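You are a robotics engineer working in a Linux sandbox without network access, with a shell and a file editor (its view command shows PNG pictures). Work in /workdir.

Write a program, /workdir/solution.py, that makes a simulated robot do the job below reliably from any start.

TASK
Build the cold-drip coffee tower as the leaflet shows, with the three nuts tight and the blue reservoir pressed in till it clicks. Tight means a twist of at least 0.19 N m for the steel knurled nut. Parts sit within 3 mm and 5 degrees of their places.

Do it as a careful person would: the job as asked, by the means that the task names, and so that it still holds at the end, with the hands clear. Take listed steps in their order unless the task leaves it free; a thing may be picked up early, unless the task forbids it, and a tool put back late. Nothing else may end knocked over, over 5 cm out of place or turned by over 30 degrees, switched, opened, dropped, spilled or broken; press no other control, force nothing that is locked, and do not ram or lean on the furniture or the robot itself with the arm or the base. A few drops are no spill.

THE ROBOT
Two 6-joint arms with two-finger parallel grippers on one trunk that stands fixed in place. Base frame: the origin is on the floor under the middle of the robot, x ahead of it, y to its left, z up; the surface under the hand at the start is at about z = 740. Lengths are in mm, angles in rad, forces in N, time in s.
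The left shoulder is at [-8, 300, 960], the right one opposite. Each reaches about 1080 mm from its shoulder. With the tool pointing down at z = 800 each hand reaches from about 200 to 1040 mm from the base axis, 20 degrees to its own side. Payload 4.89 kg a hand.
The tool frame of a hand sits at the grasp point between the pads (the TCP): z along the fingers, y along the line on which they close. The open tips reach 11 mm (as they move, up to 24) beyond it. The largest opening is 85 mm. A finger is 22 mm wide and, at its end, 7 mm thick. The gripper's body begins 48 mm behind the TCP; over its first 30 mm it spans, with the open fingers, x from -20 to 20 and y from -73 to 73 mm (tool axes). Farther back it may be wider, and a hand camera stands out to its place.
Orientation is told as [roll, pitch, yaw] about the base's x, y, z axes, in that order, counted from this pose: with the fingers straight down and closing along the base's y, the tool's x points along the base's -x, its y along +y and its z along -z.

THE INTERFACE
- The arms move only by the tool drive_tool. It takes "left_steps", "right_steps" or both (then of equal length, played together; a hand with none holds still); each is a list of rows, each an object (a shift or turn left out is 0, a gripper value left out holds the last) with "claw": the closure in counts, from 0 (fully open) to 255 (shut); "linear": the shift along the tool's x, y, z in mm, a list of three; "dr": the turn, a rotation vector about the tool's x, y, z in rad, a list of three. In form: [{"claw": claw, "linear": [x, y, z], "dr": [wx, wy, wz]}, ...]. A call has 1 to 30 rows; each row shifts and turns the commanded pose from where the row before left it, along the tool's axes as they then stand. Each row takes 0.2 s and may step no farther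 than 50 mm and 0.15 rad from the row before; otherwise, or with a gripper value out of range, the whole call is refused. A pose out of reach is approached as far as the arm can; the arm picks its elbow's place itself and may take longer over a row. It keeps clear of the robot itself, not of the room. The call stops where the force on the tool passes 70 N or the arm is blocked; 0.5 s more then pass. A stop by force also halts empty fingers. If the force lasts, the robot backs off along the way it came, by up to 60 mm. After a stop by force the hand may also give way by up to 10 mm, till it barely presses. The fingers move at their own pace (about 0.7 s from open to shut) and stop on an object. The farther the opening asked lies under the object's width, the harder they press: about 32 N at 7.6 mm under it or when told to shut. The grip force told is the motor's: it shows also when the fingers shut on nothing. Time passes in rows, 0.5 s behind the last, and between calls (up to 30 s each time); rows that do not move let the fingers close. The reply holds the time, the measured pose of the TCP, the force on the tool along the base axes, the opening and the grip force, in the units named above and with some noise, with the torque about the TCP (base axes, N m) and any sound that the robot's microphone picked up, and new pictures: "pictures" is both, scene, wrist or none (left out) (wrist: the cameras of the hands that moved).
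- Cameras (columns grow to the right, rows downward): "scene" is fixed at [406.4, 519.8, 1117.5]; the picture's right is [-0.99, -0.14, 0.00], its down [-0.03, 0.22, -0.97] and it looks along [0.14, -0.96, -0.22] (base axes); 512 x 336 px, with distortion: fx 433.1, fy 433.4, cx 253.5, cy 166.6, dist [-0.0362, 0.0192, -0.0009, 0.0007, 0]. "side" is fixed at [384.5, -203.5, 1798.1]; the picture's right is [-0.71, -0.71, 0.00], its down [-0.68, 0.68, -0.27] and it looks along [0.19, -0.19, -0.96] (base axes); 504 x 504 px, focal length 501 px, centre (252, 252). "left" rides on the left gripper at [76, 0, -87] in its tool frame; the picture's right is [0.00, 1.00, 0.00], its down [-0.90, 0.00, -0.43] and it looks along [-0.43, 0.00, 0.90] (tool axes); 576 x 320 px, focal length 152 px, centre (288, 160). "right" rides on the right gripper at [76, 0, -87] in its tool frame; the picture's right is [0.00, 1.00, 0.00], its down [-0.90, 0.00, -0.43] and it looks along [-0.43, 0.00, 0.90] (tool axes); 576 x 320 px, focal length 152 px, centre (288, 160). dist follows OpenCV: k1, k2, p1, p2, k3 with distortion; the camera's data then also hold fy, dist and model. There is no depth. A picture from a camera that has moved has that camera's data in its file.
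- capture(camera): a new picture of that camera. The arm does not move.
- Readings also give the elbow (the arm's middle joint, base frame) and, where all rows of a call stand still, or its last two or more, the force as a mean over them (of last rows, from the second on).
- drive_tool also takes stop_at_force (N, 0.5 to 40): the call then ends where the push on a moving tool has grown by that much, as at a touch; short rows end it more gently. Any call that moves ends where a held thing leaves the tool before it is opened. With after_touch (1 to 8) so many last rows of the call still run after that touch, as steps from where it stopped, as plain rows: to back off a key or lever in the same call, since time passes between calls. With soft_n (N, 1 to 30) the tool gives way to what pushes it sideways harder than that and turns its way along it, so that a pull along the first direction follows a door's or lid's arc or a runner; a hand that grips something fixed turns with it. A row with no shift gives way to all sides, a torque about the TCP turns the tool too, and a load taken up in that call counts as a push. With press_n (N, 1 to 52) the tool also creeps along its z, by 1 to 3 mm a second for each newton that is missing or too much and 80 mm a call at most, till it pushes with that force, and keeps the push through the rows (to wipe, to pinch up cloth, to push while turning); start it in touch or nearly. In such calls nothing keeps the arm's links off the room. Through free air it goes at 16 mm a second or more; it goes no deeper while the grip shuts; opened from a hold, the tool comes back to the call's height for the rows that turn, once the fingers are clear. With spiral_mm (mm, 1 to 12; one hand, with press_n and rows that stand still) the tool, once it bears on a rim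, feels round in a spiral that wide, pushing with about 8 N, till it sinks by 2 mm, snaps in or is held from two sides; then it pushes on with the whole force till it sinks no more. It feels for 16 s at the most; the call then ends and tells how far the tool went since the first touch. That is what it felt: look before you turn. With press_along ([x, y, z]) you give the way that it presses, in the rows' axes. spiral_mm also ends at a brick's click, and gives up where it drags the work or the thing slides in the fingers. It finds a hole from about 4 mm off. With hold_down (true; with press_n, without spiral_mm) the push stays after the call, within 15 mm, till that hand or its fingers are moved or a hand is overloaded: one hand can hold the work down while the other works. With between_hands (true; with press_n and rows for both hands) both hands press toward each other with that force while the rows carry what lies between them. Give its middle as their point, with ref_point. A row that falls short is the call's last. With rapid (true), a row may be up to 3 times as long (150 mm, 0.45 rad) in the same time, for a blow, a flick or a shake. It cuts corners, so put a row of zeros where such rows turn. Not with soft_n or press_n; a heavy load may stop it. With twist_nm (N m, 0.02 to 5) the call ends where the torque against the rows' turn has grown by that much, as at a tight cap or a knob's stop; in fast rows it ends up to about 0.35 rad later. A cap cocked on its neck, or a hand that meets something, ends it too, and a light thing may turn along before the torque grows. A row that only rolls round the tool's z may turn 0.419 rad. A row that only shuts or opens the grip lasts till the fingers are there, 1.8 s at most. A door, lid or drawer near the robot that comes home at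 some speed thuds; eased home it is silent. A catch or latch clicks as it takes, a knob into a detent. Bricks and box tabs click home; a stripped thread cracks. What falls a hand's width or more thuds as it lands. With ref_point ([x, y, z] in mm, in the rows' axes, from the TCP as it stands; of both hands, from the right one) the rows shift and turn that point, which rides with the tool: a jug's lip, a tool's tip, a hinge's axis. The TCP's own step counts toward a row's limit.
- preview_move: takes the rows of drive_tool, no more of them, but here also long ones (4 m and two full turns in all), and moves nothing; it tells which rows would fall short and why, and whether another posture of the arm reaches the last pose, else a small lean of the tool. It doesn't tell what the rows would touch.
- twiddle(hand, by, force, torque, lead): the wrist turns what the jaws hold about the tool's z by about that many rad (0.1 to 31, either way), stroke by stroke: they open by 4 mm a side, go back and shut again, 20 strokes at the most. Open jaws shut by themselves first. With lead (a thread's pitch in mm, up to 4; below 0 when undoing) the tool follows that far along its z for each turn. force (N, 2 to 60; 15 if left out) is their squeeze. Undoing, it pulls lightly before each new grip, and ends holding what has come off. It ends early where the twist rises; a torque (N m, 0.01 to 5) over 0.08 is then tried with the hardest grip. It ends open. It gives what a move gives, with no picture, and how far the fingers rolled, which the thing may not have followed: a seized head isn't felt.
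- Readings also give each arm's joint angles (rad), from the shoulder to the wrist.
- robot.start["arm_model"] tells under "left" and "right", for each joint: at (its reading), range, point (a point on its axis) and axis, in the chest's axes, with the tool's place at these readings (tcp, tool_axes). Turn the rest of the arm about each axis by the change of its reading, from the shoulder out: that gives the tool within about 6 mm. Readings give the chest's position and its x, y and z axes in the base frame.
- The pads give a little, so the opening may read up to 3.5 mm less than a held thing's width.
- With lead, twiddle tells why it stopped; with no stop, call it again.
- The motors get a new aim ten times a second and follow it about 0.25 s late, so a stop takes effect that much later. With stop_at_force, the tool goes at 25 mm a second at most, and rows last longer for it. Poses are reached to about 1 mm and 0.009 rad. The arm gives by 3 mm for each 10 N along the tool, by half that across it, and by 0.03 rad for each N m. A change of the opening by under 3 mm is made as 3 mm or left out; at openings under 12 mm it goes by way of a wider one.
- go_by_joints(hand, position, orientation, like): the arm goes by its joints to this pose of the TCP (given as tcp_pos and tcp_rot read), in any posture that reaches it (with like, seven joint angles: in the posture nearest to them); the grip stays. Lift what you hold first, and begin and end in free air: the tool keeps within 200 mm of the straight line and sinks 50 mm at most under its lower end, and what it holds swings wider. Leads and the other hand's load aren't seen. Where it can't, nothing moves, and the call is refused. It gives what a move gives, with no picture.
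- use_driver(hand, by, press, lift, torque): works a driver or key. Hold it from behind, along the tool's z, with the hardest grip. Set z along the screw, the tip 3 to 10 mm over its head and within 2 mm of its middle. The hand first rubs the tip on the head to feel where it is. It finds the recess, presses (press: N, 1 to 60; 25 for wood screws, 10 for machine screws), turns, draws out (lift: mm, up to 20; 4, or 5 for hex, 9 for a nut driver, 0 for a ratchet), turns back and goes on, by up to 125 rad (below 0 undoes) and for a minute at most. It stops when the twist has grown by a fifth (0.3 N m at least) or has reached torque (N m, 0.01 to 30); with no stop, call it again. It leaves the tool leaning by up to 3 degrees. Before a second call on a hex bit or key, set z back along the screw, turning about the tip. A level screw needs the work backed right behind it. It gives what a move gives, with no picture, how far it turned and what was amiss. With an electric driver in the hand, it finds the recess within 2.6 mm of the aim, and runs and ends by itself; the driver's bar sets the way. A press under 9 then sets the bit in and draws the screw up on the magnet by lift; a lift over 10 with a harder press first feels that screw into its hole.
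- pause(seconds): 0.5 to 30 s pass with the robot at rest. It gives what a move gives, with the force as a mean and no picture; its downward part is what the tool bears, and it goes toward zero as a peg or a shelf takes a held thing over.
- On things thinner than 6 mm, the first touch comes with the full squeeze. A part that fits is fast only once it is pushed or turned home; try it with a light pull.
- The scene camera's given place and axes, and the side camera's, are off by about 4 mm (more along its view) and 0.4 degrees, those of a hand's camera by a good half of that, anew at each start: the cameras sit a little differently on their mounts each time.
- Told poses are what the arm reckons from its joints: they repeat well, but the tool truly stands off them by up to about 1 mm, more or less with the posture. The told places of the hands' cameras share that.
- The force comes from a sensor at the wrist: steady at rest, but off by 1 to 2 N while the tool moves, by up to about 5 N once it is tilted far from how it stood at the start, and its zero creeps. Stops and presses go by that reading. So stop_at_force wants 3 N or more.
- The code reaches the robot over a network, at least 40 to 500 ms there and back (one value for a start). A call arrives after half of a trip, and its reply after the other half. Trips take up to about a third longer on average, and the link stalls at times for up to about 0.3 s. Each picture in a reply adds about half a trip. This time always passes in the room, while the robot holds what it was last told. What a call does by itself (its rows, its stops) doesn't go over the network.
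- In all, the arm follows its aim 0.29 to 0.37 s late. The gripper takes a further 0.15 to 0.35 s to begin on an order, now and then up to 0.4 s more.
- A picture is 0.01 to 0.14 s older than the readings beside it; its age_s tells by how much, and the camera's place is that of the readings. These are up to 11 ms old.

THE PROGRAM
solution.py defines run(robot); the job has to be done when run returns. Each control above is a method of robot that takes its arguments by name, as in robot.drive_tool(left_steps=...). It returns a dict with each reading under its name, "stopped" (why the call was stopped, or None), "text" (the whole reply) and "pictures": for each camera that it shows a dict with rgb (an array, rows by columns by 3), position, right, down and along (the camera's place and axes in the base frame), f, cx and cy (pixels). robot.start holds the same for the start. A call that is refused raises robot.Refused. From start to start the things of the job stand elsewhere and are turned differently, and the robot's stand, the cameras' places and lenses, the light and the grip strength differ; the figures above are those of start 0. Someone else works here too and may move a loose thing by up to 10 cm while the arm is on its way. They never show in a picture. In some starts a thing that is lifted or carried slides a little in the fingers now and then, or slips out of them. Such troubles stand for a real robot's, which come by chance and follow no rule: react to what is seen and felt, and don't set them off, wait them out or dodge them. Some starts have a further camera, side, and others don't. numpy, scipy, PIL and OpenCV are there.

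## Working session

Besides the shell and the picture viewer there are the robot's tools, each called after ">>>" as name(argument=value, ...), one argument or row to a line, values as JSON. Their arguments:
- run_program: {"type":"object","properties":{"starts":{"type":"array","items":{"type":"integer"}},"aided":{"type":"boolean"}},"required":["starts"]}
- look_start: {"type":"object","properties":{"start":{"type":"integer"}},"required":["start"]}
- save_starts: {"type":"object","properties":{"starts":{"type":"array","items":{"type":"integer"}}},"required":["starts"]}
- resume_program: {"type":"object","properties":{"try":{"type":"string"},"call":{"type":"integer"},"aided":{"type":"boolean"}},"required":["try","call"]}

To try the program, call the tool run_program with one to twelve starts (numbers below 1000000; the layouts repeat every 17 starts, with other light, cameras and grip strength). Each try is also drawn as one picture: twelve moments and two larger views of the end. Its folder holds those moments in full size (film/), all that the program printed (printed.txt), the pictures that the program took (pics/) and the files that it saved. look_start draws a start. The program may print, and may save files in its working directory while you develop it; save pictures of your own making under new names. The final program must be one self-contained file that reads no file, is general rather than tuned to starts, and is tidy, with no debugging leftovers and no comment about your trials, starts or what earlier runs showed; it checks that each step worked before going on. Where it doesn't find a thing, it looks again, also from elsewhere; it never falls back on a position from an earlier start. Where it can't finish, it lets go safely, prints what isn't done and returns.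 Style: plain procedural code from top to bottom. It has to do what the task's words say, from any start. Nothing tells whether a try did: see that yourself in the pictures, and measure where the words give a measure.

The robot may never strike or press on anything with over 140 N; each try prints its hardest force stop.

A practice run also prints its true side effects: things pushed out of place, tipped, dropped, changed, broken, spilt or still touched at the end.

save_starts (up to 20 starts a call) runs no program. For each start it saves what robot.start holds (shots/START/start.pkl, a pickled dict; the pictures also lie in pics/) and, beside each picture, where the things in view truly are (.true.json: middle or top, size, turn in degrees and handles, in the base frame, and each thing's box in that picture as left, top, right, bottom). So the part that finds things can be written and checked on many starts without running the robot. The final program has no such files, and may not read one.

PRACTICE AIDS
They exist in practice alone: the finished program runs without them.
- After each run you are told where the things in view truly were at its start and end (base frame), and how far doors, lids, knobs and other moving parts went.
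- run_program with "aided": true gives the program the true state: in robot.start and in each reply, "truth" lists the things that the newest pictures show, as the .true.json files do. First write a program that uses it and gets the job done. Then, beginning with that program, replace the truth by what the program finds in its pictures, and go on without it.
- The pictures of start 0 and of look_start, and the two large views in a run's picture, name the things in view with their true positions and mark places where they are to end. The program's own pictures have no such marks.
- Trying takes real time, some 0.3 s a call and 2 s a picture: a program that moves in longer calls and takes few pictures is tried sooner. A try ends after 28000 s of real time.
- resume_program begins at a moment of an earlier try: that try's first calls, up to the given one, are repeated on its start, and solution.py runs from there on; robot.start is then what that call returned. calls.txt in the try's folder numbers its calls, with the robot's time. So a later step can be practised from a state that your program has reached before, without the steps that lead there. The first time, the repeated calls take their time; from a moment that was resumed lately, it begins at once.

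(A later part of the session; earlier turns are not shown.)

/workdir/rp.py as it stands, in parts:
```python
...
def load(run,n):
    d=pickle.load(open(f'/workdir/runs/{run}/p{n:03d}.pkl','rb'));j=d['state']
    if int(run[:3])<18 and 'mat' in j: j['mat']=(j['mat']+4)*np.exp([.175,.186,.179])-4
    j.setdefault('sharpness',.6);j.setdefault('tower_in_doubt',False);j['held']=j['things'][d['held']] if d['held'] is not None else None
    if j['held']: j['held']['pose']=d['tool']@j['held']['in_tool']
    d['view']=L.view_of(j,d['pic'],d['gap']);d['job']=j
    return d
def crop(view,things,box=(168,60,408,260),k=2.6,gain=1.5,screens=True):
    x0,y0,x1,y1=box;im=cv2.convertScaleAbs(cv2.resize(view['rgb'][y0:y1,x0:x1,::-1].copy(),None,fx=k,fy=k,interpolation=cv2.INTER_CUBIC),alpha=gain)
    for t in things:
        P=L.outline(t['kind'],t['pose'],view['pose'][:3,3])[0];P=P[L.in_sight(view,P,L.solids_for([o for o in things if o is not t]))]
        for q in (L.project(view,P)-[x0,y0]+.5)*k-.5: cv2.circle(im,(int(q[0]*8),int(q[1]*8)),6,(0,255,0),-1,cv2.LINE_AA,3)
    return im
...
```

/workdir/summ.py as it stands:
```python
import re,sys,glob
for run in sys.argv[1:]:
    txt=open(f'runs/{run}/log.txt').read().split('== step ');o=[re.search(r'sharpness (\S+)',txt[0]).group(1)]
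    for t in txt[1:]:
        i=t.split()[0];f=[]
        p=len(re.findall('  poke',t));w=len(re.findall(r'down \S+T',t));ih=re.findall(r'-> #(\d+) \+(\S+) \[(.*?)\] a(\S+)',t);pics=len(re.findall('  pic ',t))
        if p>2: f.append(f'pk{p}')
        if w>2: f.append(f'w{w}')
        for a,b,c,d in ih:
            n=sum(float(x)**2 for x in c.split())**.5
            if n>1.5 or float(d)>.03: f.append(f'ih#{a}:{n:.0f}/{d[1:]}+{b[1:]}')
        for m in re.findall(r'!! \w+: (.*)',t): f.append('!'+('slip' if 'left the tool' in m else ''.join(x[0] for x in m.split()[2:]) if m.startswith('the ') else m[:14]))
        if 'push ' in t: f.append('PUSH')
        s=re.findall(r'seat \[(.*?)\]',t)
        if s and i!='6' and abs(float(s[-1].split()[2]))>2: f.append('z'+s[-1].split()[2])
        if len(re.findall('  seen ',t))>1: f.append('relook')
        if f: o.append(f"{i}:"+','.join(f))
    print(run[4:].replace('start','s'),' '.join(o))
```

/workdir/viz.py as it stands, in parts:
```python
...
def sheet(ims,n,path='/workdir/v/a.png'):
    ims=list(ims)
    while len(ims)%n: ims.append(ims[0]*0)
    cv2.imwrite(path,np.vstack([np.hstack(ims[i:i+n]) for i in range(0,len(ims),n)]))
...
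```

>>> run_program(
  starts=[39,56,73,68,69,70,71,75,81,77],
  aided=true,
)

```text
start 39: the program ran to its end; ended at 2615 s after 871 calls; force stops 0; side effects: none; picture: runs/021_start39/film.png
truly, at the start (base frame, mm): coffee carafe middle [750.0, -364.0, 776.0], turned -96.0 degrees; copper sleeve middle [502.0, -424.0, 794.0], turned -98.0 degrees; copper sleeve middle [496.0, -471.0, 794.0], turned -98.0 degrees; copper sleeve middle [489.0, -517.0, 794.0], turned -98.0 degrees; three-armed plate middle [958.0, -205.0, 746.0], turned -92.0 degrees; copper sleeve middle [557.0, -432.0, 794.0], turned -98.0 degrees; copper sleeve middle [550.0, -478.0, 794.0], turned -98.0 degrees; copper sleeve middle [544.0, -525.0, 794.0], turned -98.0 degrees; three-armed plate middle [956.0, -381.0, 746.0], turned -95.0 degrees; grounds cylinder middle [906.0, -437.0, 783.0], turned -53.0 degrees; white stone filter middle [649.0, -167.0, 757.0], turned 114.0 degrees; black drip spreader middle [628.0, -509.0, 749.0], turned 150.0 degrees; brass dripper middle [749.0, -475.0, 761.0], turned 110.0 degrees; walnut reservoir cover middle [566.0, -326.0, 754.0], turned -66.0 degrees; steel knurled nut middle [676.0, -363.0, 749.0], turned -59.0 degrees; steel knurled nut middle [478.0, -280.0, 749.0], turned 21.0 degrees
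truly, at the end (base frame, mm): coffee carafe middle [784.0, -196.0, 790.0], turned -96.0 degrees; copper sleeve middle [840.0, -195.0, 900.0], turned -67.0 degrees; copper sleeve middle [755.0, -148.0, 804.0], turned -55.0 degrees; copper sleeve middle [840.0, -195.0, 804.0], turned 37.0 degrees; three-armed plate middle [798.0, -196.0, 852.0], turned -89.0 degrees; copper sleeve middle [756.0, -245.0, 900.0], turned -81.0 degrees; copper sleeve middle [755.0, -148.0, 900.0], turned -7.0 degrees; copper sleeve middle [757.0, -245.0, 804.0], turned -20.0 degrees; three-armed plate middle [776.0, -184.0, 948.0], turned 31.0 degrees; grounds cylinder middle [784.0, -196.0, 873.0], turned 52.0 degrees; white stone filter middle [785.0, -195.0, 879.0], turned 101.0 degrees; black drip spreader middle [781.0, -195.0, 910.0], turned -100.0 degrees; brass dripper middle [784.0, -196.0, 951.0], turned -142.0 degrees; walnut reservoir cover middle [784.0, -196.0, 1046.0], turned -65.0 degrees; steel knurled nut middle [840.0, -195.0, 963.0], turned -93.0 degrees; steel knurled nut middle [757.0, -245.0, 963.0], turned 83.0 degrees
sleeve: stopped in row 5 (right hand): the held thing left the tool; the commanded pose is now the measured one
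filter: the filter is not between the fingers
nut: stopped in row 10 (right hand): the held thing left the tool; the commanded pose is now the measured one
nut: stopped in row 6 (right hand): the held thing left the tool; the commanded pose is now the measured one
nut: the nut stands the other way up
nut: the nut is not where it was
The tower is built.

start 56: the program ran to its end; ended at 2265 s after 844 calls; force stops 0; side effects: none; picture: runs/021_start56/film.png
truly, at the start (base frame, mm): coffee carafe middle [750.0, -364.0, 776.0], turned -96.0 degrees; copper sleeve middle [502.0, -424.0, 794.0], turned -98.0 degrees; copper sleeve middle [496.0, -471.0, 794.0], turned -98.0 degrees; copper sleeve middle [489.0, -517.0, 794.0], turned -98.0 degrees; three-armed plate middle [958.0, -205.0, 746.0], turned -92.0 degrees; copper sleeve middle [557.0, -432.0, 794.0], turned -98.0 degrees; copper sleeve middle [550.0, -478.0, 794.0], turned -98.0 degrees; copper sleeve middle [544.0, -525.0, 794.0], turned -98.0 degrees; three-armed plate middle [956.0, -381.0, 746.0], turned -95.0 degrees; grounds cylinder middle [906.0, -437.0, 783.0], turned -53.0 degrees; white stone filter middle [649.0, -167.0, 757.0], turned 114.0 degrees; black drip spreader middle [628.0, -509.0, 749.0], turned 150.0 degrees; brass dripper middle [749.0, -475.0, 761.0], turned 110.0 degrees; walnut reservoir cover middle [566.0, -326.0, 754.0], turned -66.0 degrees; steel knurled nut middle [676.0, -363.0, 749.0], turned -59.0 degrees; steel knurled nut middle [478.0, -280.0, 749.0], turned 21.0 degrees
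truly, at the end (base frame, mm): coffee carafe middle [782.0, -195.0, 790.0], turned -95.0 degrees; copper sleeve middle [753.0, -148.0, 900.0], turned -65.0 degrees; copper sleeve middle [753.0, -149.0, 804.0], turned -36.0 degrees; copper sleeve middle [838.0, -194.0, 804.0], turned 37.0 degrees; three-armed plate middle [797.0, -194.0, 852.0], turned -88.0 degrees; copper sleeve middle [757.0, -245.0, 900.0], turned -81.0 degrees; copper sleeve middle [839.0, -193.0, 900.0], turned -5.0 degrees; copper sleeve middle [756.0, -246.0, 804.0], turned -64.0 degrees; three-armed plate middle [776.0, -184.0, 948.0], turned 32.0 degrees; grounds cylinder middle [783.0, -196.0, 873.0], turned 51.0 degrees; white stone filter middle [782.0, -196.0, 879.0], turned 101.0 degrees; black drip spreader middle [783.0, -196.0, 907.0], turned -90.0 degrees; brass dripper middle [784.0, -196.0, 951.0], turned -145.0 degrees; walnut reservoir cover middle [784.0, -197.0, 1046.0], turned -63.0 degrees; steel knurled nut middle [757.0, -245.0, 963.0], turned -97.0 degrees; steel knurled nut middle [839.0, -194.0, 963.0], turned -3.0 degrees
sleeve: stopped in row 5 (right hand): the held thing left the tool; the commanded pose is now the measured one
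plate: stopped in row 3 (right hand): the held thing left the tool; the commanded pose is now the measured one
reservoir: the reservoir does not click in
The tower is built.

start 73: the program ran to its end; ended at 2221 s after 807 calls; force stops 0; side effects: none; picture: runs/021_start73/film.png
truly, at the start (base frame, mm): coffee carafe middle [750.0, -364.0, 776.0], turned -96.0 degrees; copper sleeve middle [502.0, -424.0, 794.0], turned -98.0 degrees; copper sleeve middle [496.0, -471.0, 794.0], turned -98.0 degrees; copper sleeve middle [489.0, -517.0, 794.0], turned -98.0 degrees; three-armed plate middle [958.0, -205.0, 746.0], turned -92.0 degrees; copper sleeve middle [557.0, -432.0, 794.0], turned -98.0 degrees; copper sleeve middle [550.0, -478.0, 794.0], turned -98.0 degrees; copper sleeve middle [544.0, -525.0, 794.0], turned -98.0 degrees; three-armed plate middle [956.0, -381.0, 746.0], turned -95.0 degrees; grounds cylinder middle [906.0, -437.0, 783.0], turned -53.0 degrees; white stone filter middle [649.0, -167.0, 757.0], turned 114.0 degrees; black drip spreader middle [628.0, -509.0, 749.0], turned 150.0 degrees; brass dripper middle [749.0, -475.0, 761.0], turned 110.0 degrees; walnut reservoir cover middle [566.0, -326.0, 754.0], turned -66.0 degrees; steel knurled nut middle [676.0, -363.0, 749.0], turned -59.0 degrees; steel knurled nut middle [478.0, -280.0, 749.0], turned 21.0 degrees
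truly, at the end (base frame, mm): coffee carafe middle [783.0, -195.0, 790.0], turned -99.0 degrees; copper sleeve middle [839.0, -194.0, 900.0], turned -59.0 degrees; copper sleeve middle [757.0, -246.0, 900.0], turned -21.0 degrees; copper sleeve middle [754.0, -148.0, 804.0], turned -6.0 degrees; three-armed plate middle [797.0, -196.0, 852.0], turned -88.0 degrees; copper sleeve middle [754.0, -148.0, 900.0], turned -58.0 degrees; copper sleeve middle [838.0, -194.0, 804.0], turned -81.0 degrees; copper sleeve middle [756.0, -245.0, 804.0], turned -18.0 degrees; three-armed plate middle [776.0, -184.0, 948.0], turned 31.0 degrees; grounds cylinder middle [783.0, -197.0, 873.0], turned 52.0 degrees; white stone filter middle [782.0, -197.0, 879.0], turned 101.0 degrees; black drip spreader middle [783.0, -197.0, 907.0], turned -145.0 degrees; brass dripper middle [784.0, -196.0, 951.0], turned -146.0 degrees; walnut reservoir cover middle [783.0, -196.0, 1046.0], turned -63.0 degrees; steel knurled nut middle [756.0, -245.0, 963.0], turned -96.0 degrees; steel knurled nut middle [839.0, -194.0, 963.0], turned -5.0 degrees
plate: the plate is not between the fingers
reservoir: the reservoir does not click in
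The tower is built.

start 68: the program ran to its end; ended at 2007 s after 720 calls; force stops 0; side effects: none; picture: runs/021_start68/film.png
truly, at the start (base frame, mm): coffee carafe middle [478.0, -241.0, 776.0], turned -156.0 degrees; copper sleeve middle [377.0, -506.0, 794.0], turned -100.0 degrees; copper sleeve middle [370.0, -553.0, 794.0], turned -100.0 degrees; copper sleeve middle [362.0, -599.0, 794.0], turned -100.0 degrees; three-armed plate middle [799.0, -274.0, 746.0], turned -4.0 degrees; copper sleeve middle [432.0, -516.0, 794.0], turned -100.0 degrees; copper sleeve middle [424.0, -562.0, 794.0], turned -100.0 degrees; copper sleeve middle [416.0, -608.0, 794.0], turned -100.0 degrees; three-armed plate middle [816.0, -467.0, 746.0], turned -92.0 degrees; grounds cylinder middle [541.0, -438.0, 771.0], turned -109.0 degrees; white stone filter middle [503.0, -530.0, 757.0], turned -71.0 degrees; black drip spreader middle [558.0, -622.0, 749.0], turned -128.0 degrees; brass dripper middle [745.0, -620.0, 761.0], turned 59.0 degrees; walnut reservoir cover middle [586.0, -529.0, 754.0], turned -72.0 degrees; steel knurled nut middle [460.0, -659.0, 749.0], turned 174.0 degrees; steel knurled nut middle [445.0, -380.0, 749.0], turned 60.0 degrees
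truly, at the end (base frame, mm): coffee carafe middle [632.0, -295.0, 790.0], turned -154.0 degrees; copper sleeve middle [689.0, -295.0, 804.0], turned -11.0 degrees; copper sleeve middle [605.0, -245.0, 900.0], turned -68.0 degrees; copper sleeve middle [605.0, -246.0, 804.0], turned 14.0 degrees; three-armed plate middle [647.0, -294.0, 852.0], turned -91.0 degrees; copper sleeve middle [689.0, -295.0, 900.0], turned -70.0 degrees; copper sleeve middle [605.0, -343.0, 900.0], turned -57.0 degrees; copper sleeve middle [605.0, -343.0, 804.0], turned -21.0 degrees; three-armed plate middle [648.0, -295.0, 948.0], turned -90.0 degrees; grounds cylinder middle [634.0, -294.0, 873.0], turned -94.0 degrees; white stone filter middle [635.0, -295.0, 879.0], turned -39.0 degrees; black drip spreader middle [634.0, -295.0, 907.0], turned -8.0 degrees; brass dripper middle [633.0, -295.0, 951.0], turned 104.0 degrees; walnut reservoir cover middle [633.0, -294.0, 1046.0], turned -43.0 degrees; steel knurled nut middle [605.0, -343.0, 963.0], turned -172.0 degrees; steel knurled nut middle [689.0, -295.0, 963.0], turned 38.0 degrees
carafe: the carafe is not where it was
The tower is built.

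start 69: the program ran to its end; ended at 1804 s after 651 calls; force stops 0; side effects: none; picture: runs/021_start69/film.png
truly, at the start (base frame, mm): coffee carafe middle [398.0, -250.0, 776.0], turned -30.0 degrees; copper sleeve middle [253.0, -434.0, 794.0], turned -91.0 degrees; copper sleeve middle [252.0, -481.0, 794.0], turned -91.0 degrees; copper sleeve middle [251.0, -528.0, 794.0], turned -91.0 degrees; three-armed plate middle [699.0, -196.0, 746.0], turned -74.0 degrees; copper sleeve middle [308.0, -435.0, 794.0], turned -91.0 degrees; copper sleeve middle [307.0, -482.0, 794.0], turned -91.0 degrees; copper sleeve middle [306.0, -528.0, 794.0], turned -91.0 degrees; three-armed plate middle [696.0, -376.0, 746.0], turned -83.0 degrees; grounds cylinder middle [683.0, -451.0, 771.0], turned 136.0 degrees; white stone filter middle [252.0, -303.0, 757.0], turned -92.0 degrees; black drip spreader middle [510.0, -481.0, 749.0], turned -58.0 degrees; brass dripper middle [722.0, -531.0, 761.0], turned 4.0 degrees; walnut reservoir cover middle [508.0, -325.0, 754.0], turned -26.0 degrees; steel knurled nut middle [430.0, -459.0, 749.0], turned -22.0 degrees; steel knurled nut middle [485.0, -405.0, 749.0], turned -117.0 degrees
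truly, at the end (base frame, mm): coffee carafe middle [532.0, -195.0, 790.0], turned -30.0 degrees; copper sleeve middle [589.0, -195.0, 804.0], turned 168.0 degrees; copper sleeve middle [505.0, -243.0, 900.0], turned -69.0 degrees; copper sleeve middle [505.0, -146.0, 900.0], turned 82.0 degrees; three-armed plate middle [526.0, -183.0, 852.0], turned 29.0 degrees; copper sleeve middle [505.0, -146.0, 804.0], turned 65.0 degrees; copper sleeve middle [505.0, -243.0, 804.0], turned 16.0 degrees; copper sleeve middle [589.0, -195.0, 900.0], turned 37.0 degrees; three-armed plate middle [547.0, -195.0, 948.0], turned -91.0 degrees; grounds cylinder middle [533.0, -194.0, 873.0], turned -119.0 degrees; white stone filter middle [533.0, -195.0, 879.0], turned 121.0 degrees; black drip spreader middle [532.0, -194.0, 907.0], turned 46.0 degrees; brass dripper middle [533.0, -195.0, 951.0], turned 90.0 degrees; walnut reservoir cover middle [533.0, -195.0, 1046.0], turned 19.0 degrees; steel knurled nut middle [505.0, -243.0, 963.0], turned -22.0 degrees; steel knurled nut middle [505.0, -146.0, 963.0], turned -117.0 degrees
The tower is built.

start 70: the program ran to its end; ended at 2190 s after 771 calls; force stops 0; side effects: none; picture: runs/021_start70/film.png
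truly, at the start (base frame, mm): coffee carafe middle [569.0, -391.0, 776.0], turned 98.0 degrees; copper sleeve middle [471.0, -501.0, 794.0], turned -77.0 degrees; copper sleeve middle [482.0, -547.0, 794.0], turned -77.0 degrees; copper sleeve middle [492.0, -593.0, 794.0], turned -77.0 degrees; three-armed plate middle [890.0, -211.0, 746.0], turned -89.0 degrees; copper sleeve middle [525.0, -489.0, 794.0], turned -77.0 degrees; copper sleeve middle [535.0, -535.0, 794.0], turned -77.0 degrees; copper sleeve middle [546.0, -581.0, 794.0], turned -77.0 degrees; three-armed plate middle [903.0, -419.0, 746.0], turned -86.0 degrees; grounds cylinder middle [903.0, -299.0, 771.0], turned -165.0 degrees; white stone filter middle [614.0, -170.0, 757.0], turned 12.0 degrees; black drip spreader middle [697.0, -574.0, 749.0], turned -103.0 degrees; brass dripper middle [888.0, -591.0, 757.0], turned 10.0 degrees; walnut reservoir cover middle [667.0, -417.0, 754.0], turned 148.0 degrees; steel knurled nut middle [598.0, -587.0, 749.0], turned -149.0 degrees; steel knurled nut middle [605.0, -497.0, 749.0], turned -128.0 degrees
truly, at the end (base frame, mm): coffee carafe middle [732.0, -245.0, 790.0], turned 91.0 degrees; copper sleeve middle [705.0, -293.0, 804.0], turned -24.0 degrees; copper sleeve middle [705.0, -293.0, 900.0], turned -65.0 degrees; copper sleeve middle [789.0, -244.0, 804.0], turned 69.0 degrees; three-armed plate middle [747.0, -244.0, 948.0], turned -90.0 degrees; copper sleeve middle [788.0, -244.0, 900.0], turned -24.0 degrees; copper sleeve middle [705.0, -197.0, 900.0], turned -31.0 degrees; copper sleeve middle [706.0, -196.0, 804.0], turned -5.0 degrees; three-armed plate middle [747.0, -245.0, 852.0], turned -90.0 degrees; grounds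 cylinder middle [733.0, -244.0, 873.0], turned -165.0 degrees; white stone filter middle [734.0, -244.0, 879.0], turned -5.0 degrees; black drip spreader middle [733.0, -245.0, 907.0], turned -35.0 degrees; brass dripper middle [733.0, -244.0, 951.0], turned 140.0 degrees; walnut reservoir cover middle [733.0, -244.0, 1046.0], turned 163.0 degrees; steel knurled nut middle [705.0, -293.0, 963.0], turned -66.0 degrees; steel knurled nut middle [705.0, -196.0, 963.0], turned -156.0 degrees
carafe: the carafe is not where it was
spreader: stopped in row 5 (right hand): the held thing left the tool; the commanded pose is now the measured one
sleeve: stopped in row 7 (right hand): the held thing left the tool; the commanded pose is now the measured one
The tower is built.

start 71: the program ran to its end; ended at 2070 s after 754 calls; force stops 0; side effects: none; picture: runs/021_start71/film.png
truly, at the start (base frame, mm): coffee carafe middle [669.0, -321.0, 776.0], turned -177.0 degrees; copper sleeve middle [444.0, -443.0, 794.0], turned -85.0 degrees; copper sleeve middle [449.0, -489.0, 794.0], turned -85.0 degrees; copper sleeve middle [453.0, -536.0, 794.0], turned -85.0 degrees; three-armed plate middle [887.0, -179.0, 746.0], turned -97.0 degrees; copper sleeve middle [499.0, -437.0, 794.0], turned -85.0 degrees; copper sleeve middle [503.0, -484.0, 794.0], turned -85.0 degrees; copper sleeve middle [508.0, -531.0, 794.0], turned -85.0 degrees; three-armed plate middle [892.0, -332.0, 746.0], turned -95.0 degrees; grounds cylinder middle [749.0, -314.0, 781.0], turned -90.0 degrees; white stone filter middle [531.0, -157.0, 757.0], turned 81.0 degrees; black drip spreader middle [653.0, -528.0, 749.0], turned 109.0 degrees; brass dripper middle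 [877.0, -458.0, 761.0], turned 97.0 degrees; walnut reservoir cover middle [580.0, -418.0, 754.0], turned 166.0 degrees; steel knurled nut middle [659.0, -440.0, 749.0], turned -102.0 degrees; steel knurled nut middle [474.0, -272.0, 749.0], turned -155.0 degrees
truly, at the end (base frame, mm): coffee carafe middle [732.0, -195.0, 790.0], turned -176.0 degrees; copper sleeve middle [789.0, -195.0, 900.0], turned -54.0 degrees; copper sleeve middle [704.0, -243.0, 804.0], turned -11.0 degrees; copper sleeve middle [789.0, -194.0, 804.0], turned 73.0 degrees; three-armed plate middle [747.0, -195.0, 852.0], turned -90.0 degrees; copper sleeve middle [705.0, -146.0, 900.0], turned -53.0 degrees; copper sleeve middle [705.0, -243.0, 900.0], turned -9.0 degrees; copper sleeve middle [705.0, -147.0, 804.0], turned 4.0 degrees; three-armed plate middle [748.0, -195.0, 948.0], turned -90.0 degrees; grounds cylinder middle [733.0, -194.0, 873.0], turned -90.0 degrees; white stone filter middle [733.0, -194.0, 879.0], turned 65.0 degrees; black drip spreader middle [733.0, -195.0, 907.0], turned -151.0 degrees; brass dripper middle [734.0, -195.0, 951.0], turned 178.0 degrees; walnut reservoir cover middle [735.0, -195.0, 1046.0], turned -154.0 degrees; steel knurled nut middle [705.0, -243.0, 963.0], turned -96.0 degrees; steel knurled nut middle [705.0, -146.0, 963.0], turned -169.0 degrees
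nut: stopped in row 4 (right hand): the held thing left the tool; the commanded pose is now the measured one
nut: stopped in row 8 (right hand): the held thing left the tool; the commanded pose is now the measured one
cover: stopped in row 5 (right hand): the held thing left the tool; the commanded pose is now the measured one
The tower is built.

start 75: the program ran to its end; ended at 1804 s after 683 calls; force stops 0; side effects: none; picture: runs/021_start75/film.png
truly, at the start (base frame, mm): coffee carafe middle [473.0, -279.0, 776.0], turned -178.0 degrees; copper sleeve middle [362.0, -524.0, 794.0], turned -91.0 degrees; copper sleeve middle [361.0, -571.0, 794.0], turned -91.0 degrees; copper sleeve middle [360.0, -618.0, 794.0], turned -91.0 degrees; three-armed plate middle [798.0, -301.0, 746.0], turned -93.0 degrees; copper sleeve middle [417.0, -525.0, 794.0], turned -91.0 degrees; copper sleeve middle [416.0, -572.0, 794.0], turned -91.0 degrees; copper sleeve middle [415.0, -619.0, 794.0], turned -91.0 degrees; three-armed plate middle [794.0, -476.0, 746.0], turned -83.0 degrees; grounds cylinder middle [773.0, -377.0, 771.0], turned 11.0 degrees; white stone filter middle [361.0, -334.0, 757.0], turned -65.0 degrees; black drip spreader middle [783.0, -619.0, 749.0], turned -60.0 degrees; brass dripper middle [626.0, -645.0, 761.0], turned -103.0 degrees; walnut reservoir cover middle [596.0, -480.0, 754.0], turned -98.0 degrees; steel knurled nut middle [541.0, -418.0, 749.0], turned 92.0 degrees; steel knurled nut middle [514.0, -507.0, 749.0], turned -164.0 degrees
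truly, at the end (base frame, mm): coffee carafe middle [632.0, -295.0, 790.0], turned -178.0 degrees; copper sleeve middle [605.0, -344.0, 804.0], turned -1.0 degrees; copper sleeve middle [606.0, -343.0, 900.0], turned -45.0 degrees; copper sleeve middle [605.0, -246.0, 900.0], turned -21.0 degrees; three-armed plate middle [648.0, -295.0, 948.0], turned -90.0 degrees; copper sleeve middle [606.0, -246.0, 804.0], turned -4.0 degrees; copper sleeve middle [689.0, -294.0, 804.0], turned 68.0 degrees; copper sleeve middle [689.0, -295.0, 900.0], turned -43.0 degrees; three-armed plate middle [646.0, -295.0, 852.0], turned -90.0 degrees; grounds cylinder middle [632.0, -295.0, 873.0], turned 11.0 degrees; white stone filter middle [633.0, -295.0, 879.0], turned -54.0 degrees; black drip spreader middle [632.0, -295.0, 907.0], turned 19.0 degrees; brass dripper middle [633.0, -295.0, 951.0], turned -53.0 degrees; walnut reservoir cover middle [633.0, -294.0, 1046.0], turned -81.0 degrees; steel knurled nut middle [689.0, -295.0, 963.0], turned 85.0 degrees; steel knurled nut middle [605.0, -343.0, 963.0], turned -163.0 degrees
The tower is built.

start 81: the program ran to its end; ended at 2058 s after 762 calls; force stops 0; side effects: none; picture: runs/021_start81/film.png
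truly, at the start (base frame, mm): coffee carafe middle [703.0, -607.0, 776.0], turned 108.0 degrees; copper sleeve middle [251.0, -531.0, 794.0], turned -104.0 degrees; copper sleeve middle [239.0, -576.0, 794.0], turned -104.0 degrees; copper sleeve middle [227.0, -622.0, 794.0], turned -104.0 degrees; three-armed plate middle [694.0, -273.0, 746.0], turned -108.0 degrees; copper sleeve middle [304.0, -544.0, 794.0], turned -104.0 degrees; copper sleeve middle [292.0, -590.0, 794.0], turned -104.0 degrees; copper sleeve middle [281.0, -635.0, 794.0], turned -104.0 degrees; three-armed plate middle [687.0, -484.0, 746.0], turned -93.0 degrees; grounds cylinder middle [498.0, -649.0, 771.0], turned -17.0 degrees; white stone filter middle [297.0, -412.0, 757.0], turned 91.0 degrees; black drip spreader middle [383.0, -343.0, 749.0], turned -161.0 degrees; brass dripper middle [608.0, -652.0, 761.0], turned -108.0 degrees; walnut reservoir cover middle [493.0, -538.0, 754.0], turned -109.0 degrees; steel knurled nut middle [441.0, -447.0, 749.0], turned -8.0 degrees; steel knurled nut middle [234.0, -389.0, 749.0], turned 143.0 degrees
truly, at the end (base frame, mm): coffee carafe middle [532.0, -295.0, 790.0], turned 146.0 degrees; copper sleeve middle [589.0, -295.0, 804.0], turned 91.0 degrees; copper sleeve middle [505.0, -247.0, 804.0], turned 67.0 degrees; copper sleeve middle [505.0, -344.0, 804.0], turned 45.0 degrees; three-armed plate middle [547.0, -295.0, 948.0], turned -90.0 degrees; copper sleeve middle [589.0, -295.0, 900.0], turned -44.0 degrees; copper sleeve middle [505.0, -247.0, 900.0], turned -45.0 degrees; copper sleeve middle [505.0, -344.0, 900.0], turned 16.0 degrees; three-armed plate middle [547.0, -295.0, 852.0], turned -90.0 degrees; grounds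 cylinder middle [532.0, -295.0, 873.0], turned 53.0 degrees; white stone filter middle [533.0, -294.0, 879.0], turned -103.0 degrees; black drip spreader middle [532.0, -296.0, 907.0], turned -147.0 degrees; brass dripper middle [533.0, -296.0, 951.0], turned -48.0 degrees; walnut reservoir cover middle [533.0, -295.0, 1046.0], turned -78.0 degrees; steel knurled nut middle [589.0, -295.0, 963.0], turned -60.0 degrees; steel knurled nut middle [505.0, -344.0, 963.0], turned -156.0 degrees
carafe: stopped in row 8 (right hand): the held thing left the tool; the commanded pose is now the measured one
The tower is built.

start 77: the program ran to its end; ended at 1992 s after 677 calls; force stops 0; side effects: none; picture: runs/021_start77/film.png
truly, at the start (base frame, mm): coffee carafe middle [489.0, -334.0, 776.0], turned 14.0 degrees; copper sleeve middle [267.0, -402.0, 794.0], turned -94.0 degrees; copper sleeve middle [264.0, -449.0, 794.0], turned -94.0 degrees; copper sleeve middle [261.0, -496.0, 794.0], turned -94.0 degrees; three-armed plate middle [696.0, -192.0, 746.0], turned -101.0 degrees; copper sleeve middle [322.0, -405.0, 794.0], turned -94.0 degrees; copper sleeve middle [319.0, -452.0, 794.0], turned -94.0 degrees; copper sleeve middle [316.0, -499.0, 794.0], turned -94.0 degrees; three-armed plate middle [706.0, -406.0, 746.0], turned -90.0 degrees; grounds cylinder middle [459.0, -446.0, 771.0], turned 20.0 degrees; white stone filter middle [360.0, -184.0, 757.0], turned -14.0 degrees; black drip spreader middle [417.0, -539.0, 749.0], turned -40.0 degrees; brass dripper middle [542.0, -439.0, 761.0], turned -114.0 degrees; walnut reservoir cover middle [290.0, -300.0, 754.0], turned 150.0 degrees; steel knurled nut middle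 [386.0, -430.0, 749.0], turned -73.0 degrees; steel knurled nut middle [703.0, -506.0, 749.0], turned -97.0 degrees
truly, at the end (base frame, mm): coffee carafe middle [532.0, -195.0, 790.0], turned 13.0 degrees; copper sleeve middle [505.0, -243.0, 804.0], turned 86.0 degrees; copper sleeve middle [506.0, -243.0, 900.0], turned -68.0 degrees; copper sleeve middle [504.0, -146.0, 804.0], turned 73.0 degrees; three-armed plate middle [526.0, -182.0, 852.0], turned 30.0 degrees; copper sleeve middle [589.0, -194.0, 900.0], turned 27.0 degrees; copper sleeve middle [505.0, -146.0, 900.0], turned 39.0 degrees; copper sleeve middle [589.0, -194.0, 804.0], turned 102.0 degrees; three-armed plate middle [526.0, -182.0, 948.0], turned 30.0 degrees; grounds cylinder middle [533.0, -194.0, 873.0], turned 94.0 degrees; white stone filter middle [532.0, -194.0, 879.0], turned -31.0 degrees; black drip spreader middle [533.0, -194.0, 907.0], turned 35.0 degrees; brass dripper middle [533.0, -194.0, 951.0], turned -85.0 degrees; walnut reservoir cover middle [533.0, -193.0, 1046.0], turned 15.0 degrees; steel knurled nut middle [589.0, -195.0, 963.0], turned -56.0 degrees; steel knurled nut middle [505.0, -243.0, 963.0], turned -111.0 degrees
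reservoir: the reservoir is not where it was
The tower is built.
```

```bash
cd /workdir; python summ.py 021_start{39,56,73,68,69,70,71,75,81,77}; grep -h LOSTTEST runs/021_*/log.txt | tr '\n' ';'; echo; awk '/== step 7 /,/== step 8 /' runs/021_start39/log.txt | cut -c1-200;  for s in 56 73; do awk '/== step 16 /,/== step 17 /' runs/021_start$s/log.txt | cut -c1-200; done
```

```text
s39 0.6 2:!slip 6:!inbtf 7:ih#4:7/.00+.11,ih#2:2/.00+.05 12:!slip 13:!slip,!stowu 14:!inwiw 16:ih#34:51/.03+.12,z-5.3
s56 0.58 1:pk3 3:pk3,!slip 4:!slip,relook 16:ih#58:1/.06+.11,ih#30:38/.01+.42,ih#1:38/.01+.06,ih#21:13/.01+.39,ih#4:9/.00+.08,ih#18:4/.08+.03,!dnci,z-3.9
s73 0.68 0:ih#15:39/.01+.03 1:ih#2:2/.02+.01 2:pk3 3:pk3 9:pk3,w3,ih#4:6/.01+.09,z-4.6 11:!inbtf 16:ih#59:1/.06+.04,ih#3:2/.01+.27,ih#30:38/.01+.51,ih#1:38/.00+.05,ih#22:14/.00+.22,!dnci,z-5.6
s68 0.64 0:!inwiw 1:w3 9:ih#2:2/.00+.04,z-2.7 12:pk3
s69 0.66 3:pk3 9:pk3 16:ih#61:1/.04+.12
s70 0.56 0:!inwiw 1:z-2.3 3:pk3 7:!slip 8:!slip 15:ih#44:1/.04+.01,ih#37:2/.04+.32 16:ih#30:38/.01+.35,z-6.2
s71 0.64 3:pk4 4:z2.1 9:pk3,ih#2:3/.02+.09 10:pk3 11:ih#32:39/.01+.10,ih#10:27/.01+.33 13:!slip 14:!slip 17:!slip
s75 0.72 5:w5,z5.4 7:ih#3:5/.00+.21 8:ih#4:8/.00+.14 10:pk3 11:w4
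s81 0.66 0:ih#3:3/.00+.00,!slip 3:pk3 11:ih#6:3/.07+.01 12:pk3
s77 0.65 2:w3 10:ih#2:3/.01+.02,z-3.4 15:pk3 16:!inwiw
LOSTTEST held0 120 err 0.3 t 20;LOSTTEST free2 61 err 0.9 t 23;LOSTTEST held4 80 err 2.7 t 22;LOSTTEST free5 49 err 0.6 t 19;LOSTTEST held9 104 err 136.8 t 22;LOSTTEST free11 64 err 0.9 t 16;LOSTTEST free14 53 err 9.4 t 16;LOSTTEST held16 93 err 33.9 t 23;LOSTTEST free17 107 err 1.2 t 15;LOSTTEST held0 40 err 1.0 t 18;LOSTTEST free2 131 err 2.5 t 17;LOSTTEST held4 62 err 81.5 t 10;LOSTTEST held4 126 err 152.0 t 19;LOSTTEST free5 133 err 167.1 t 17;LOSTTEST held9 158 err 0.5 t 20;LOSTTEST free11 134 err 1.0 t 15;LOSTTEST free14 33 err 7.1 t 14;LOSTTEST held16 110 err 1.0 t 20;LOSTTEST held16 45 err 12.9 t 22;LOSTTEST free17 142 err 0.7 t 12;LOSTTEST held0 26 err 0.7 t 20;LOSTTEST free2 155 err 7.3 t 21;LOSTTEST held4 106 err 0.6 t 21;LOSTTEST free5 118 err 1.2 t 17;LOSTTEST held9 135 err 0.3 t 27;LOSTTEST free11 37 err 50.1 t 15;LOSTTEST free14 72 err 1.0 t 15;LOSTTEST held16 125 err 128.7 t 21;LOSTTEST free17 104 err 8.6 t 14;LOSTTEST held0 108 err 0.6 t 20;LOSTTEST free2 69 err 0.7 t 17;LOSTTEST held4 154 err 2.7 t 23;LOSTTEST free5 154 err 0.8 t 17;LOSTTEST held9 62 err 0.7 t 22;LOSTTEST free11 122 err 21.0 t 15;LOSTTEST free14 101 err 101.9 t 20;LOSTTEST held16 30 err 19.0 t 21;LOSTTEST held16 62 err 18.2 t 23;LOSTTEST free17 30 err 0.6 t 13;LOSTTEST held0 145 err 1.0 t 19;LOSTTEST free2 87 err 0.4 t 15;LOSTTEST held4 67 err 0.5 t 16;LOSTTEST free5 129 err 0.1 t 16;LOSTTEST held9 49 err 1.0 t 26;LOSTTEST free11 76 err 0.5 t 16;LOSTTEST free14 150 err 0.9 t 14;LOSTTEST held16 150 err 162.7 t 19;LOSTTEST free17 127 err 1.5 t 12;LOSTTEST held0 126 err 2.3 t 19;LOSTTEST free2 150 err 17.8 t 16;LOSTTEST held4 118 err 1.1 t 20;LOSTTEST free5 154 err 1.4 t 17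;LOSTTEST held9 42 err 0.7 t 26;LOSTTEST free11 24 err 0.5 t 16;LOSTTEST free14 52 err 24.3 t 17;LOSTTEST held16 159 err 160.8 t 19;LOSTTEST free17 118 err 3.9 t 14;
== step 7 call 322
spreader park 30 8/8 [ 628. -508.  740.] tilt 0 t=817
  pic 82
  confirm 0.68 0.69 0.87 [-0.2 -0.3 -0.2]
  pic 83
  way up 1 0.62 0.41
  confirm 0.63 0.64 0.75 [-0.1 -1.  -0.3]
  grip gap 51.7 of 52 [1.59 0.62 2.31]
  pic 84
  in hand 0.80 [-0.1 -0.4  0.2]
  pic 85
  in hand 0.74 [-0.   0.  -0.2]
  feel [1.2 0.4 6.2] [ 0.6 -0.2  0.1] stopped in row
  opened 65.7 [ 0.46 -0.13 -0.28]
spreader final 0 10/7 [533. -54. 740.] tilt 0 t=865
  pic 86
  confirm 0.51 0.50 0.63 [ 0.5 -0.1 -0.1]
  pic 87
  way up 1 0.59 0.40
  confirm 0.68 0.70 0.68 [1.4 0.5 0. ]
  grip gap 51.3 of 52 [0.92 0.18 1.06]
  pic 88
  in hand 0.97 [ 0.4  0.2 -0.6]
  pic 89
  in hand 0.47 [-0.2 -0.  -0.1] -> #4 +0.11 [ 0.1  0.1 -7.2] a0.00
  tower 0.58 [-0.6  0.1 -0.5] [-0.     0.001  0.004]
  receiver 0.72 [0.4 0.6 0. ]
  pic 90
  in hand 0.69 [0.  0.1 0. ] -> #2 +0.05 [-1.6 -0.  -0.5] a0.00
  tower 0.58 [ 0.2 -0.2 -0.5] [ 0.     0.001 -0.004]
  receiver 0.70 [ 0.1  0.7 -0. ]
  poke [ 0.  -0.1 -4.5]
  feel [-0.1 -0.2  5.7] [ 0.9 -0.1  1.7] stopped in row
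  down -0.5T
  seat [-0.1 -0.1 -0.5]
  opened 58.5 [ 0.5  -0.33  1.32]
  pic 91
  tower 0.58 [-0.   0.1 -0.3] [-0.     0.    -0.001]
  tower 0.58 [-0.   0.1 -0.2] [-0.001  0.    -0.002]
  seen 0.93 rest 0.93 [-1.8  1.  -0.3] 2.1
  seated TRUE [-2.6  0.5 -0.5] t10
== step 8 call 364
== step 16 call 669
  pic 162
  pic 163
  pic 164
  pic 165
search bar1.17 rac0.90 cov1.13 res1.00t90 []
reservoir park 130 9/10 [ 931. -508.  768.] tilt 90 t=1866
  pic 166
  confirm 0.56 0.55 0.72 [ 0.  -0.5 -0.1]
  pic 167
  confirm 0.56 0.56 0.78 [-0.1 -0.8  0.1]
  grip gap 55.6 of 56 [ 0.4  -0.75 -0.94]
  pic 168
  in hand 0.80 [-0.4 -0.5  0.3]
  pic 169
  in hand 0.87 [0.1 0.1 0. ] -> #58 +0.11 [-0. -0. -1.] a0.06
  feel [ 0.1 -1.   9. ] [-1.2  1.8  1.2] stopped in row
  opened 69.6 [-1.7   1.6   1.09]
  pic 170
  pic 171
  pic 172
  pic 173
search bar1.17 rac0.90 cov1.13 res0.97t90 []
reservoir final 46 10/10 [ 453. -134.  768.] tilt 90 t=1938
  pic 174
  confirm 0.70 0.69 0.72 [ 0.4  0.  -0.1]
  pic 175
  confirm 0.73 0.73 0.75 [ 0.7 -0.1 -0.2]
  grip gap 55.2 of 56 [ 1.19 -1.29 -1.42]
  pic 176
  in hand 0.76 [ 0.4  0.  -0. ] -> #30 +0.42 [-37.7   0.4  -0.3] a0.01
  pic 177
  pic 178
  pic 179
  tower 0.16 [ 0.4  1.2 -0.2] [ 0.001  0.001 -0.014]
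  tower 0.58 [-0.4  0.1 -0.1] [0.001 0.002 0.163]
LOSTTEST held16 110 err 1.0 t 20
  pic 180
  in hand 0.70 [ 0.1 -0.  -0.7]
  tower 0.65 [0.1 0.  0.9] [-0.001 -0.002  0.008]
  receiver 0.00 [0. 0. 0.]
  pic 181
  in hand 0.73 [ 0.  -0.  -0.1]
  tower 0.63 [0.1 0.1 1.2] [ 0.    -0.002 -0.001]
  receiver 0.67 [-0.5 -0.5 -0.3]
  poke [-1.3 -0.  -5.8]
  down -5.6
  seat [-1.5 -0.5 -5.6]
  press [ 779.6 -197.   988.6] None [ 0.27  3.44 11.48] 
  press [ 779.4 -196.5  988.6] None [1.95 3.96 7.44] 
  press [ 778.3 -197.5  975.3] None [ 2.17  0.91 32.65] 
!! reservoir: the reservoir does not click in
  pic 182
  in hand 0.17 [-0.1 -0.1  0. ] -> #1 +0.06 [27.1 27.   0.3] a0.01
  feel [ 7.   6.9 28.4] [ 0.8 -1.5 -3.1] stopped in row
  opened 68.8 [ 0.86 -1.32 -2.51]
  pic 183
  pic 184
  pic 185
  tower 0.52 [-0.3 -0.3 -0.1] [-0.001  0.002  0.003]
  pic 186
  pic 187
  pic 188
  pic 189
search bar1.17 rac0.90 cov1.13 res0.97t90 []
  pic 190
  pic 191
  pic 192
  pic 193
search bar1.17 rac0.90 cov1.13 res0.98t90 []
reservoir final 38 10/10 [ 483. -150.  768.] tilt 90 t=2107
  pic 194
  confirm 0.62 0.64 0.79 [ 0.5 -0.4 -0.4]
  pic 195
  confirm 0.70 0.70 0.81 [ 0.3  0.  -0.3]
  grip gap 54.8 of 56 [ 0.16 -1.99 -2.53]
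  pic 196
  in hand 0.98 [-0.   0.1 -0.3] -> #21 +0.39 [-9.1 -9.4  0.9] a0.01
  pic 197
  pic 198
  pic 199
  tower 0.22 [-0.9 -0.8 -0.3] [ 0.     0.003 -0.018]
  tower 0.39 [0.6 0.6 0.1] [-0.005  0.005  0.06 ]
LOSTTEST held16 45 err 12.9 t 22
  pic 200
  in hand 0.40 [-0.   0.   0.1] -> #4 +0.08 [-0.1  0.  -9. ] a0.00
  tower 0.64 [-0.9 -0.2  1.2] [-0.001  0.     0.006]
  receiver 0.00 [0. 0. 0.]
  pic 201
  in hand 0.62 [-0.   0.1 -0. ] -> #18 +0.03 [-4.  -1.4 -0. ] a0.08
  tower 0.61 [0.1 0.1 1.4] [-0.001  0.001 -0.   ]
  receiver 0.75 [-0.6 -0.  -0.3]
  poke [ 1.7  0.4 -5.6]
  down -3.9
  down -4.0
  down -4.0
  down -4.1
  down -4.0
  feel [ 0.1 -0.   3.4] [-4.07  1.35 19.48] stopped in row
  down -3.9T
  seat [ 1.3  1.1 -3.9]
  press [ 776.6 -197.4 1015. ] None [-6.45  0.23 23.42] 
  press [ 777.1 -198.4  992. ] stopped in row 10 (right hand): it sank and bears again, or is held from two sides; the commanded pose is now the measured one [-1.54  2.1  18.01] snap
  opened 62.4 [-2.37  1.72 -0.93]
  pic 202
  tower 0.59 [0.4 0.7 0.6] [ 0.001 -0.001 -0.013]
  tower 0.54 [0.3 0.7 0.7] [ 0.001 -0.001 -0.014]
  seen 0.98 rest 0.66 [ 1.2 -0.6  0.4] 1.4
  seated 
== step 17 call 809
== step 16 call 638
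  pic 143
  pic 144
  pic 145
  pic 146
search bar1.27 rac0.96 cov1.26 res1.05t90 []
reservoir park 130 10/10 [ 932. -507.  768.] tilt 90 t=1832
  pic 147
  confirm 0.65 0.65 0.79 [-0.6 -0.7  0.2]
  pic 148
  confirm 0.62 0.63 0.80 [-0.6 -0.9  0.6]
  grip gap 55.6 of 56 [-0.26 -0.35 -1.2 ]
  pic 149
  in hand 0.86 [-0.2 -0.2  0.2] -> #59 +0.04 [ 0.5  0.1 -1. ] a0.06
  pic 150
  in hand 0.57 [-0.1 -0.  -0.3] -> #3 +0.27 [ 0.3 -0.  -2.3] a0.01
  feel [-0.3  1.   7. ] [ 1.3 -0.9 -0.8] stopped in row
  opened 69.2 [ 1.54 -1.1  -0.81]
  pic 151
  pic 152
  pic 153
  pic 154
search bar1.27 rac0.96 cov1.26 res1.02t90 []
reservoir final 46 10/10 [ 454. -129.  768.] tilt 90 t=1905
  pic 155
  confirm 0.76 0.76 0.78 [ 0.5 -0.2 -0.1]
  pic 156
  confirm 0.75 0.75 0.79 [ 0.7  0.  -0.1]
  grip gap 55.2 of 56 [-1.65  1.6  -1.04]
  pic 157
  in hand 0.80 [ 0.1 -0.   0. ] -> #30 +0.51 [-38.1   0.4  -0.5] a0.01
  pic 158
  pic 159
  pic 160
  tower 0.24 [-0.2  0.8  0.1] [-0.001  0.002  0.013]
  tower 0.44 [ 0.3  0.9 -0.1] [0.001 0.002 0.037]
LOSTTEST held16 30 err 19.0 t 21
  pic 161
  in hand 0.77 [-0.   0.1 -0.3]
  tower 0.73 [-0.3  0.5  0.9] [ 0.002 -0.    -0.001]
  receiver 0.00 [0. 0. 0.]
  pic 162
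  in hand 0.79 [ 0.  0. -0.]
  tower 0.72 [-0.2 -0.1  1.1] [ 0.002  0.    -0.004]
  receiver 0.81 [0.2 0.3 0. ]
  poke [-1.3 -0.6 -6. ]
  down -5.8
  seat [-0.8 -1.1 -5.8]
  press [ 781.2 -196.4  996.6] None [ 4.8  -0.36 13.45] 
  press [ 779.5 -197.6  994.8] None [6.14 1.75 7.14] 
  press [ 779.1 -197.7  975.7] None [ 7.08  5.58 29.77] 
!! reservoir: the reservoir does not click in
  pic 163
  in hand 0.23 [ 0.1  0.1 -0.1] -> #1 +0.05 [27.1 26.9  0.2] a0.00
  feel [ 6.3  6.3 25.7] [-1.6  1.1 -1.6] stopped in row
  opened 68.8 [-1.16  0.91 -1.24]
  pic 164
  pic 165
  pic 166
  tower 0.58 [-0.3  0.2  0.7] [0.001 0.005 0.013]
  pic 167
  pic 168
  pic 169
  pic 170
search bar1.27 rac0.96 cov1.26 res1.02t90 []
  pic 171
  pic 172
  pic 173
  pic 174
search bar1.27 rac0.96 cov1.26 res1.00t90 []
reservoir final 38 10/10 [ 481. -151.  768.] tilt 90 t=2079
  pic 175
  confirm 0.81 0.81 0.83 [ 0.4 -0.3 -0.1]
  pic 176
  confirm 0.78 0.78 0.83 [ 0.6 -0.2 -0.1]
  grip gap 54.8 of 56 [-0.81  0.71 -0.3 ]
  pic 177
  in hand 1.04 [-0.1 -0.  -0.4] -> #22 +0.22 [ -9.9 -10.    0.2] a0.00
  pic 178
  pic 179
  pic 180
  tower 0.23 [-0.9 -0.1  0.1] [-0.    -0.    -0.004]
  tower 0.48 [1.  1.1 0.5] [-0.001  0.001  0.023]
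LOSTTEST held16 62 err 18.2 t 23
  pic 181
  in hand 0.90 [ 0.1 -0.  -0.1]
  tower 0.72 [-0.3  0.2  0.5] [ 0.002 -0.     0.   ]
  receiver 0.77 [-0.2 -0.2 -0.1]
  pic 182
  in hand 0.93 [ 0.1 -0.1 -0. ]
  tower 0.68 [-0.2  0.   0.5] [0.002 0.    0.001]
  receiver 0.80 [-0.3 -0.3 -0.2]
  poke [-0.7  0.7 -5.4]
  down -5.6
  seat [-0.6 -0.  -5.6]
  press [ 778.2 -196.7 1000.9] None [ 0.43 -1.06 21.14] snap
  opened 62.0 [ 2.14 -0.99  0.  ]
  feel [  0.5  -0.1 -26.2] [ 0.8 -0.9 -0.3] stopped in row
  pic 183
  tower 0.66 [-0.2 -0.1  0.3] [ 0.002  0.002 -0.002]
  tower 0.62 [-0.2 -0.1  0.5] [ 0.001  0.002 -0.002]
  seen 1.04 rest 1.00 [0.3 0.5 1.2] 1.4
  seated 
== step 17 call 772
```

```bash
cd /workdir && cat > q.py <<'E'
from rp import *
ims=[]
for n in (175,176,181,182,196,201):
    d=load('021_start56',n);ims.append(crop(d['view'],d['job']['things'],box=(108,40,468,320),k=1.75,gain=1.3));cv2.putText(ims[-1],str(n),(3,14),0,.5,(255,255,0),1)
sheet(ims,2)
E
python q.py
```

```text
(no output)
```

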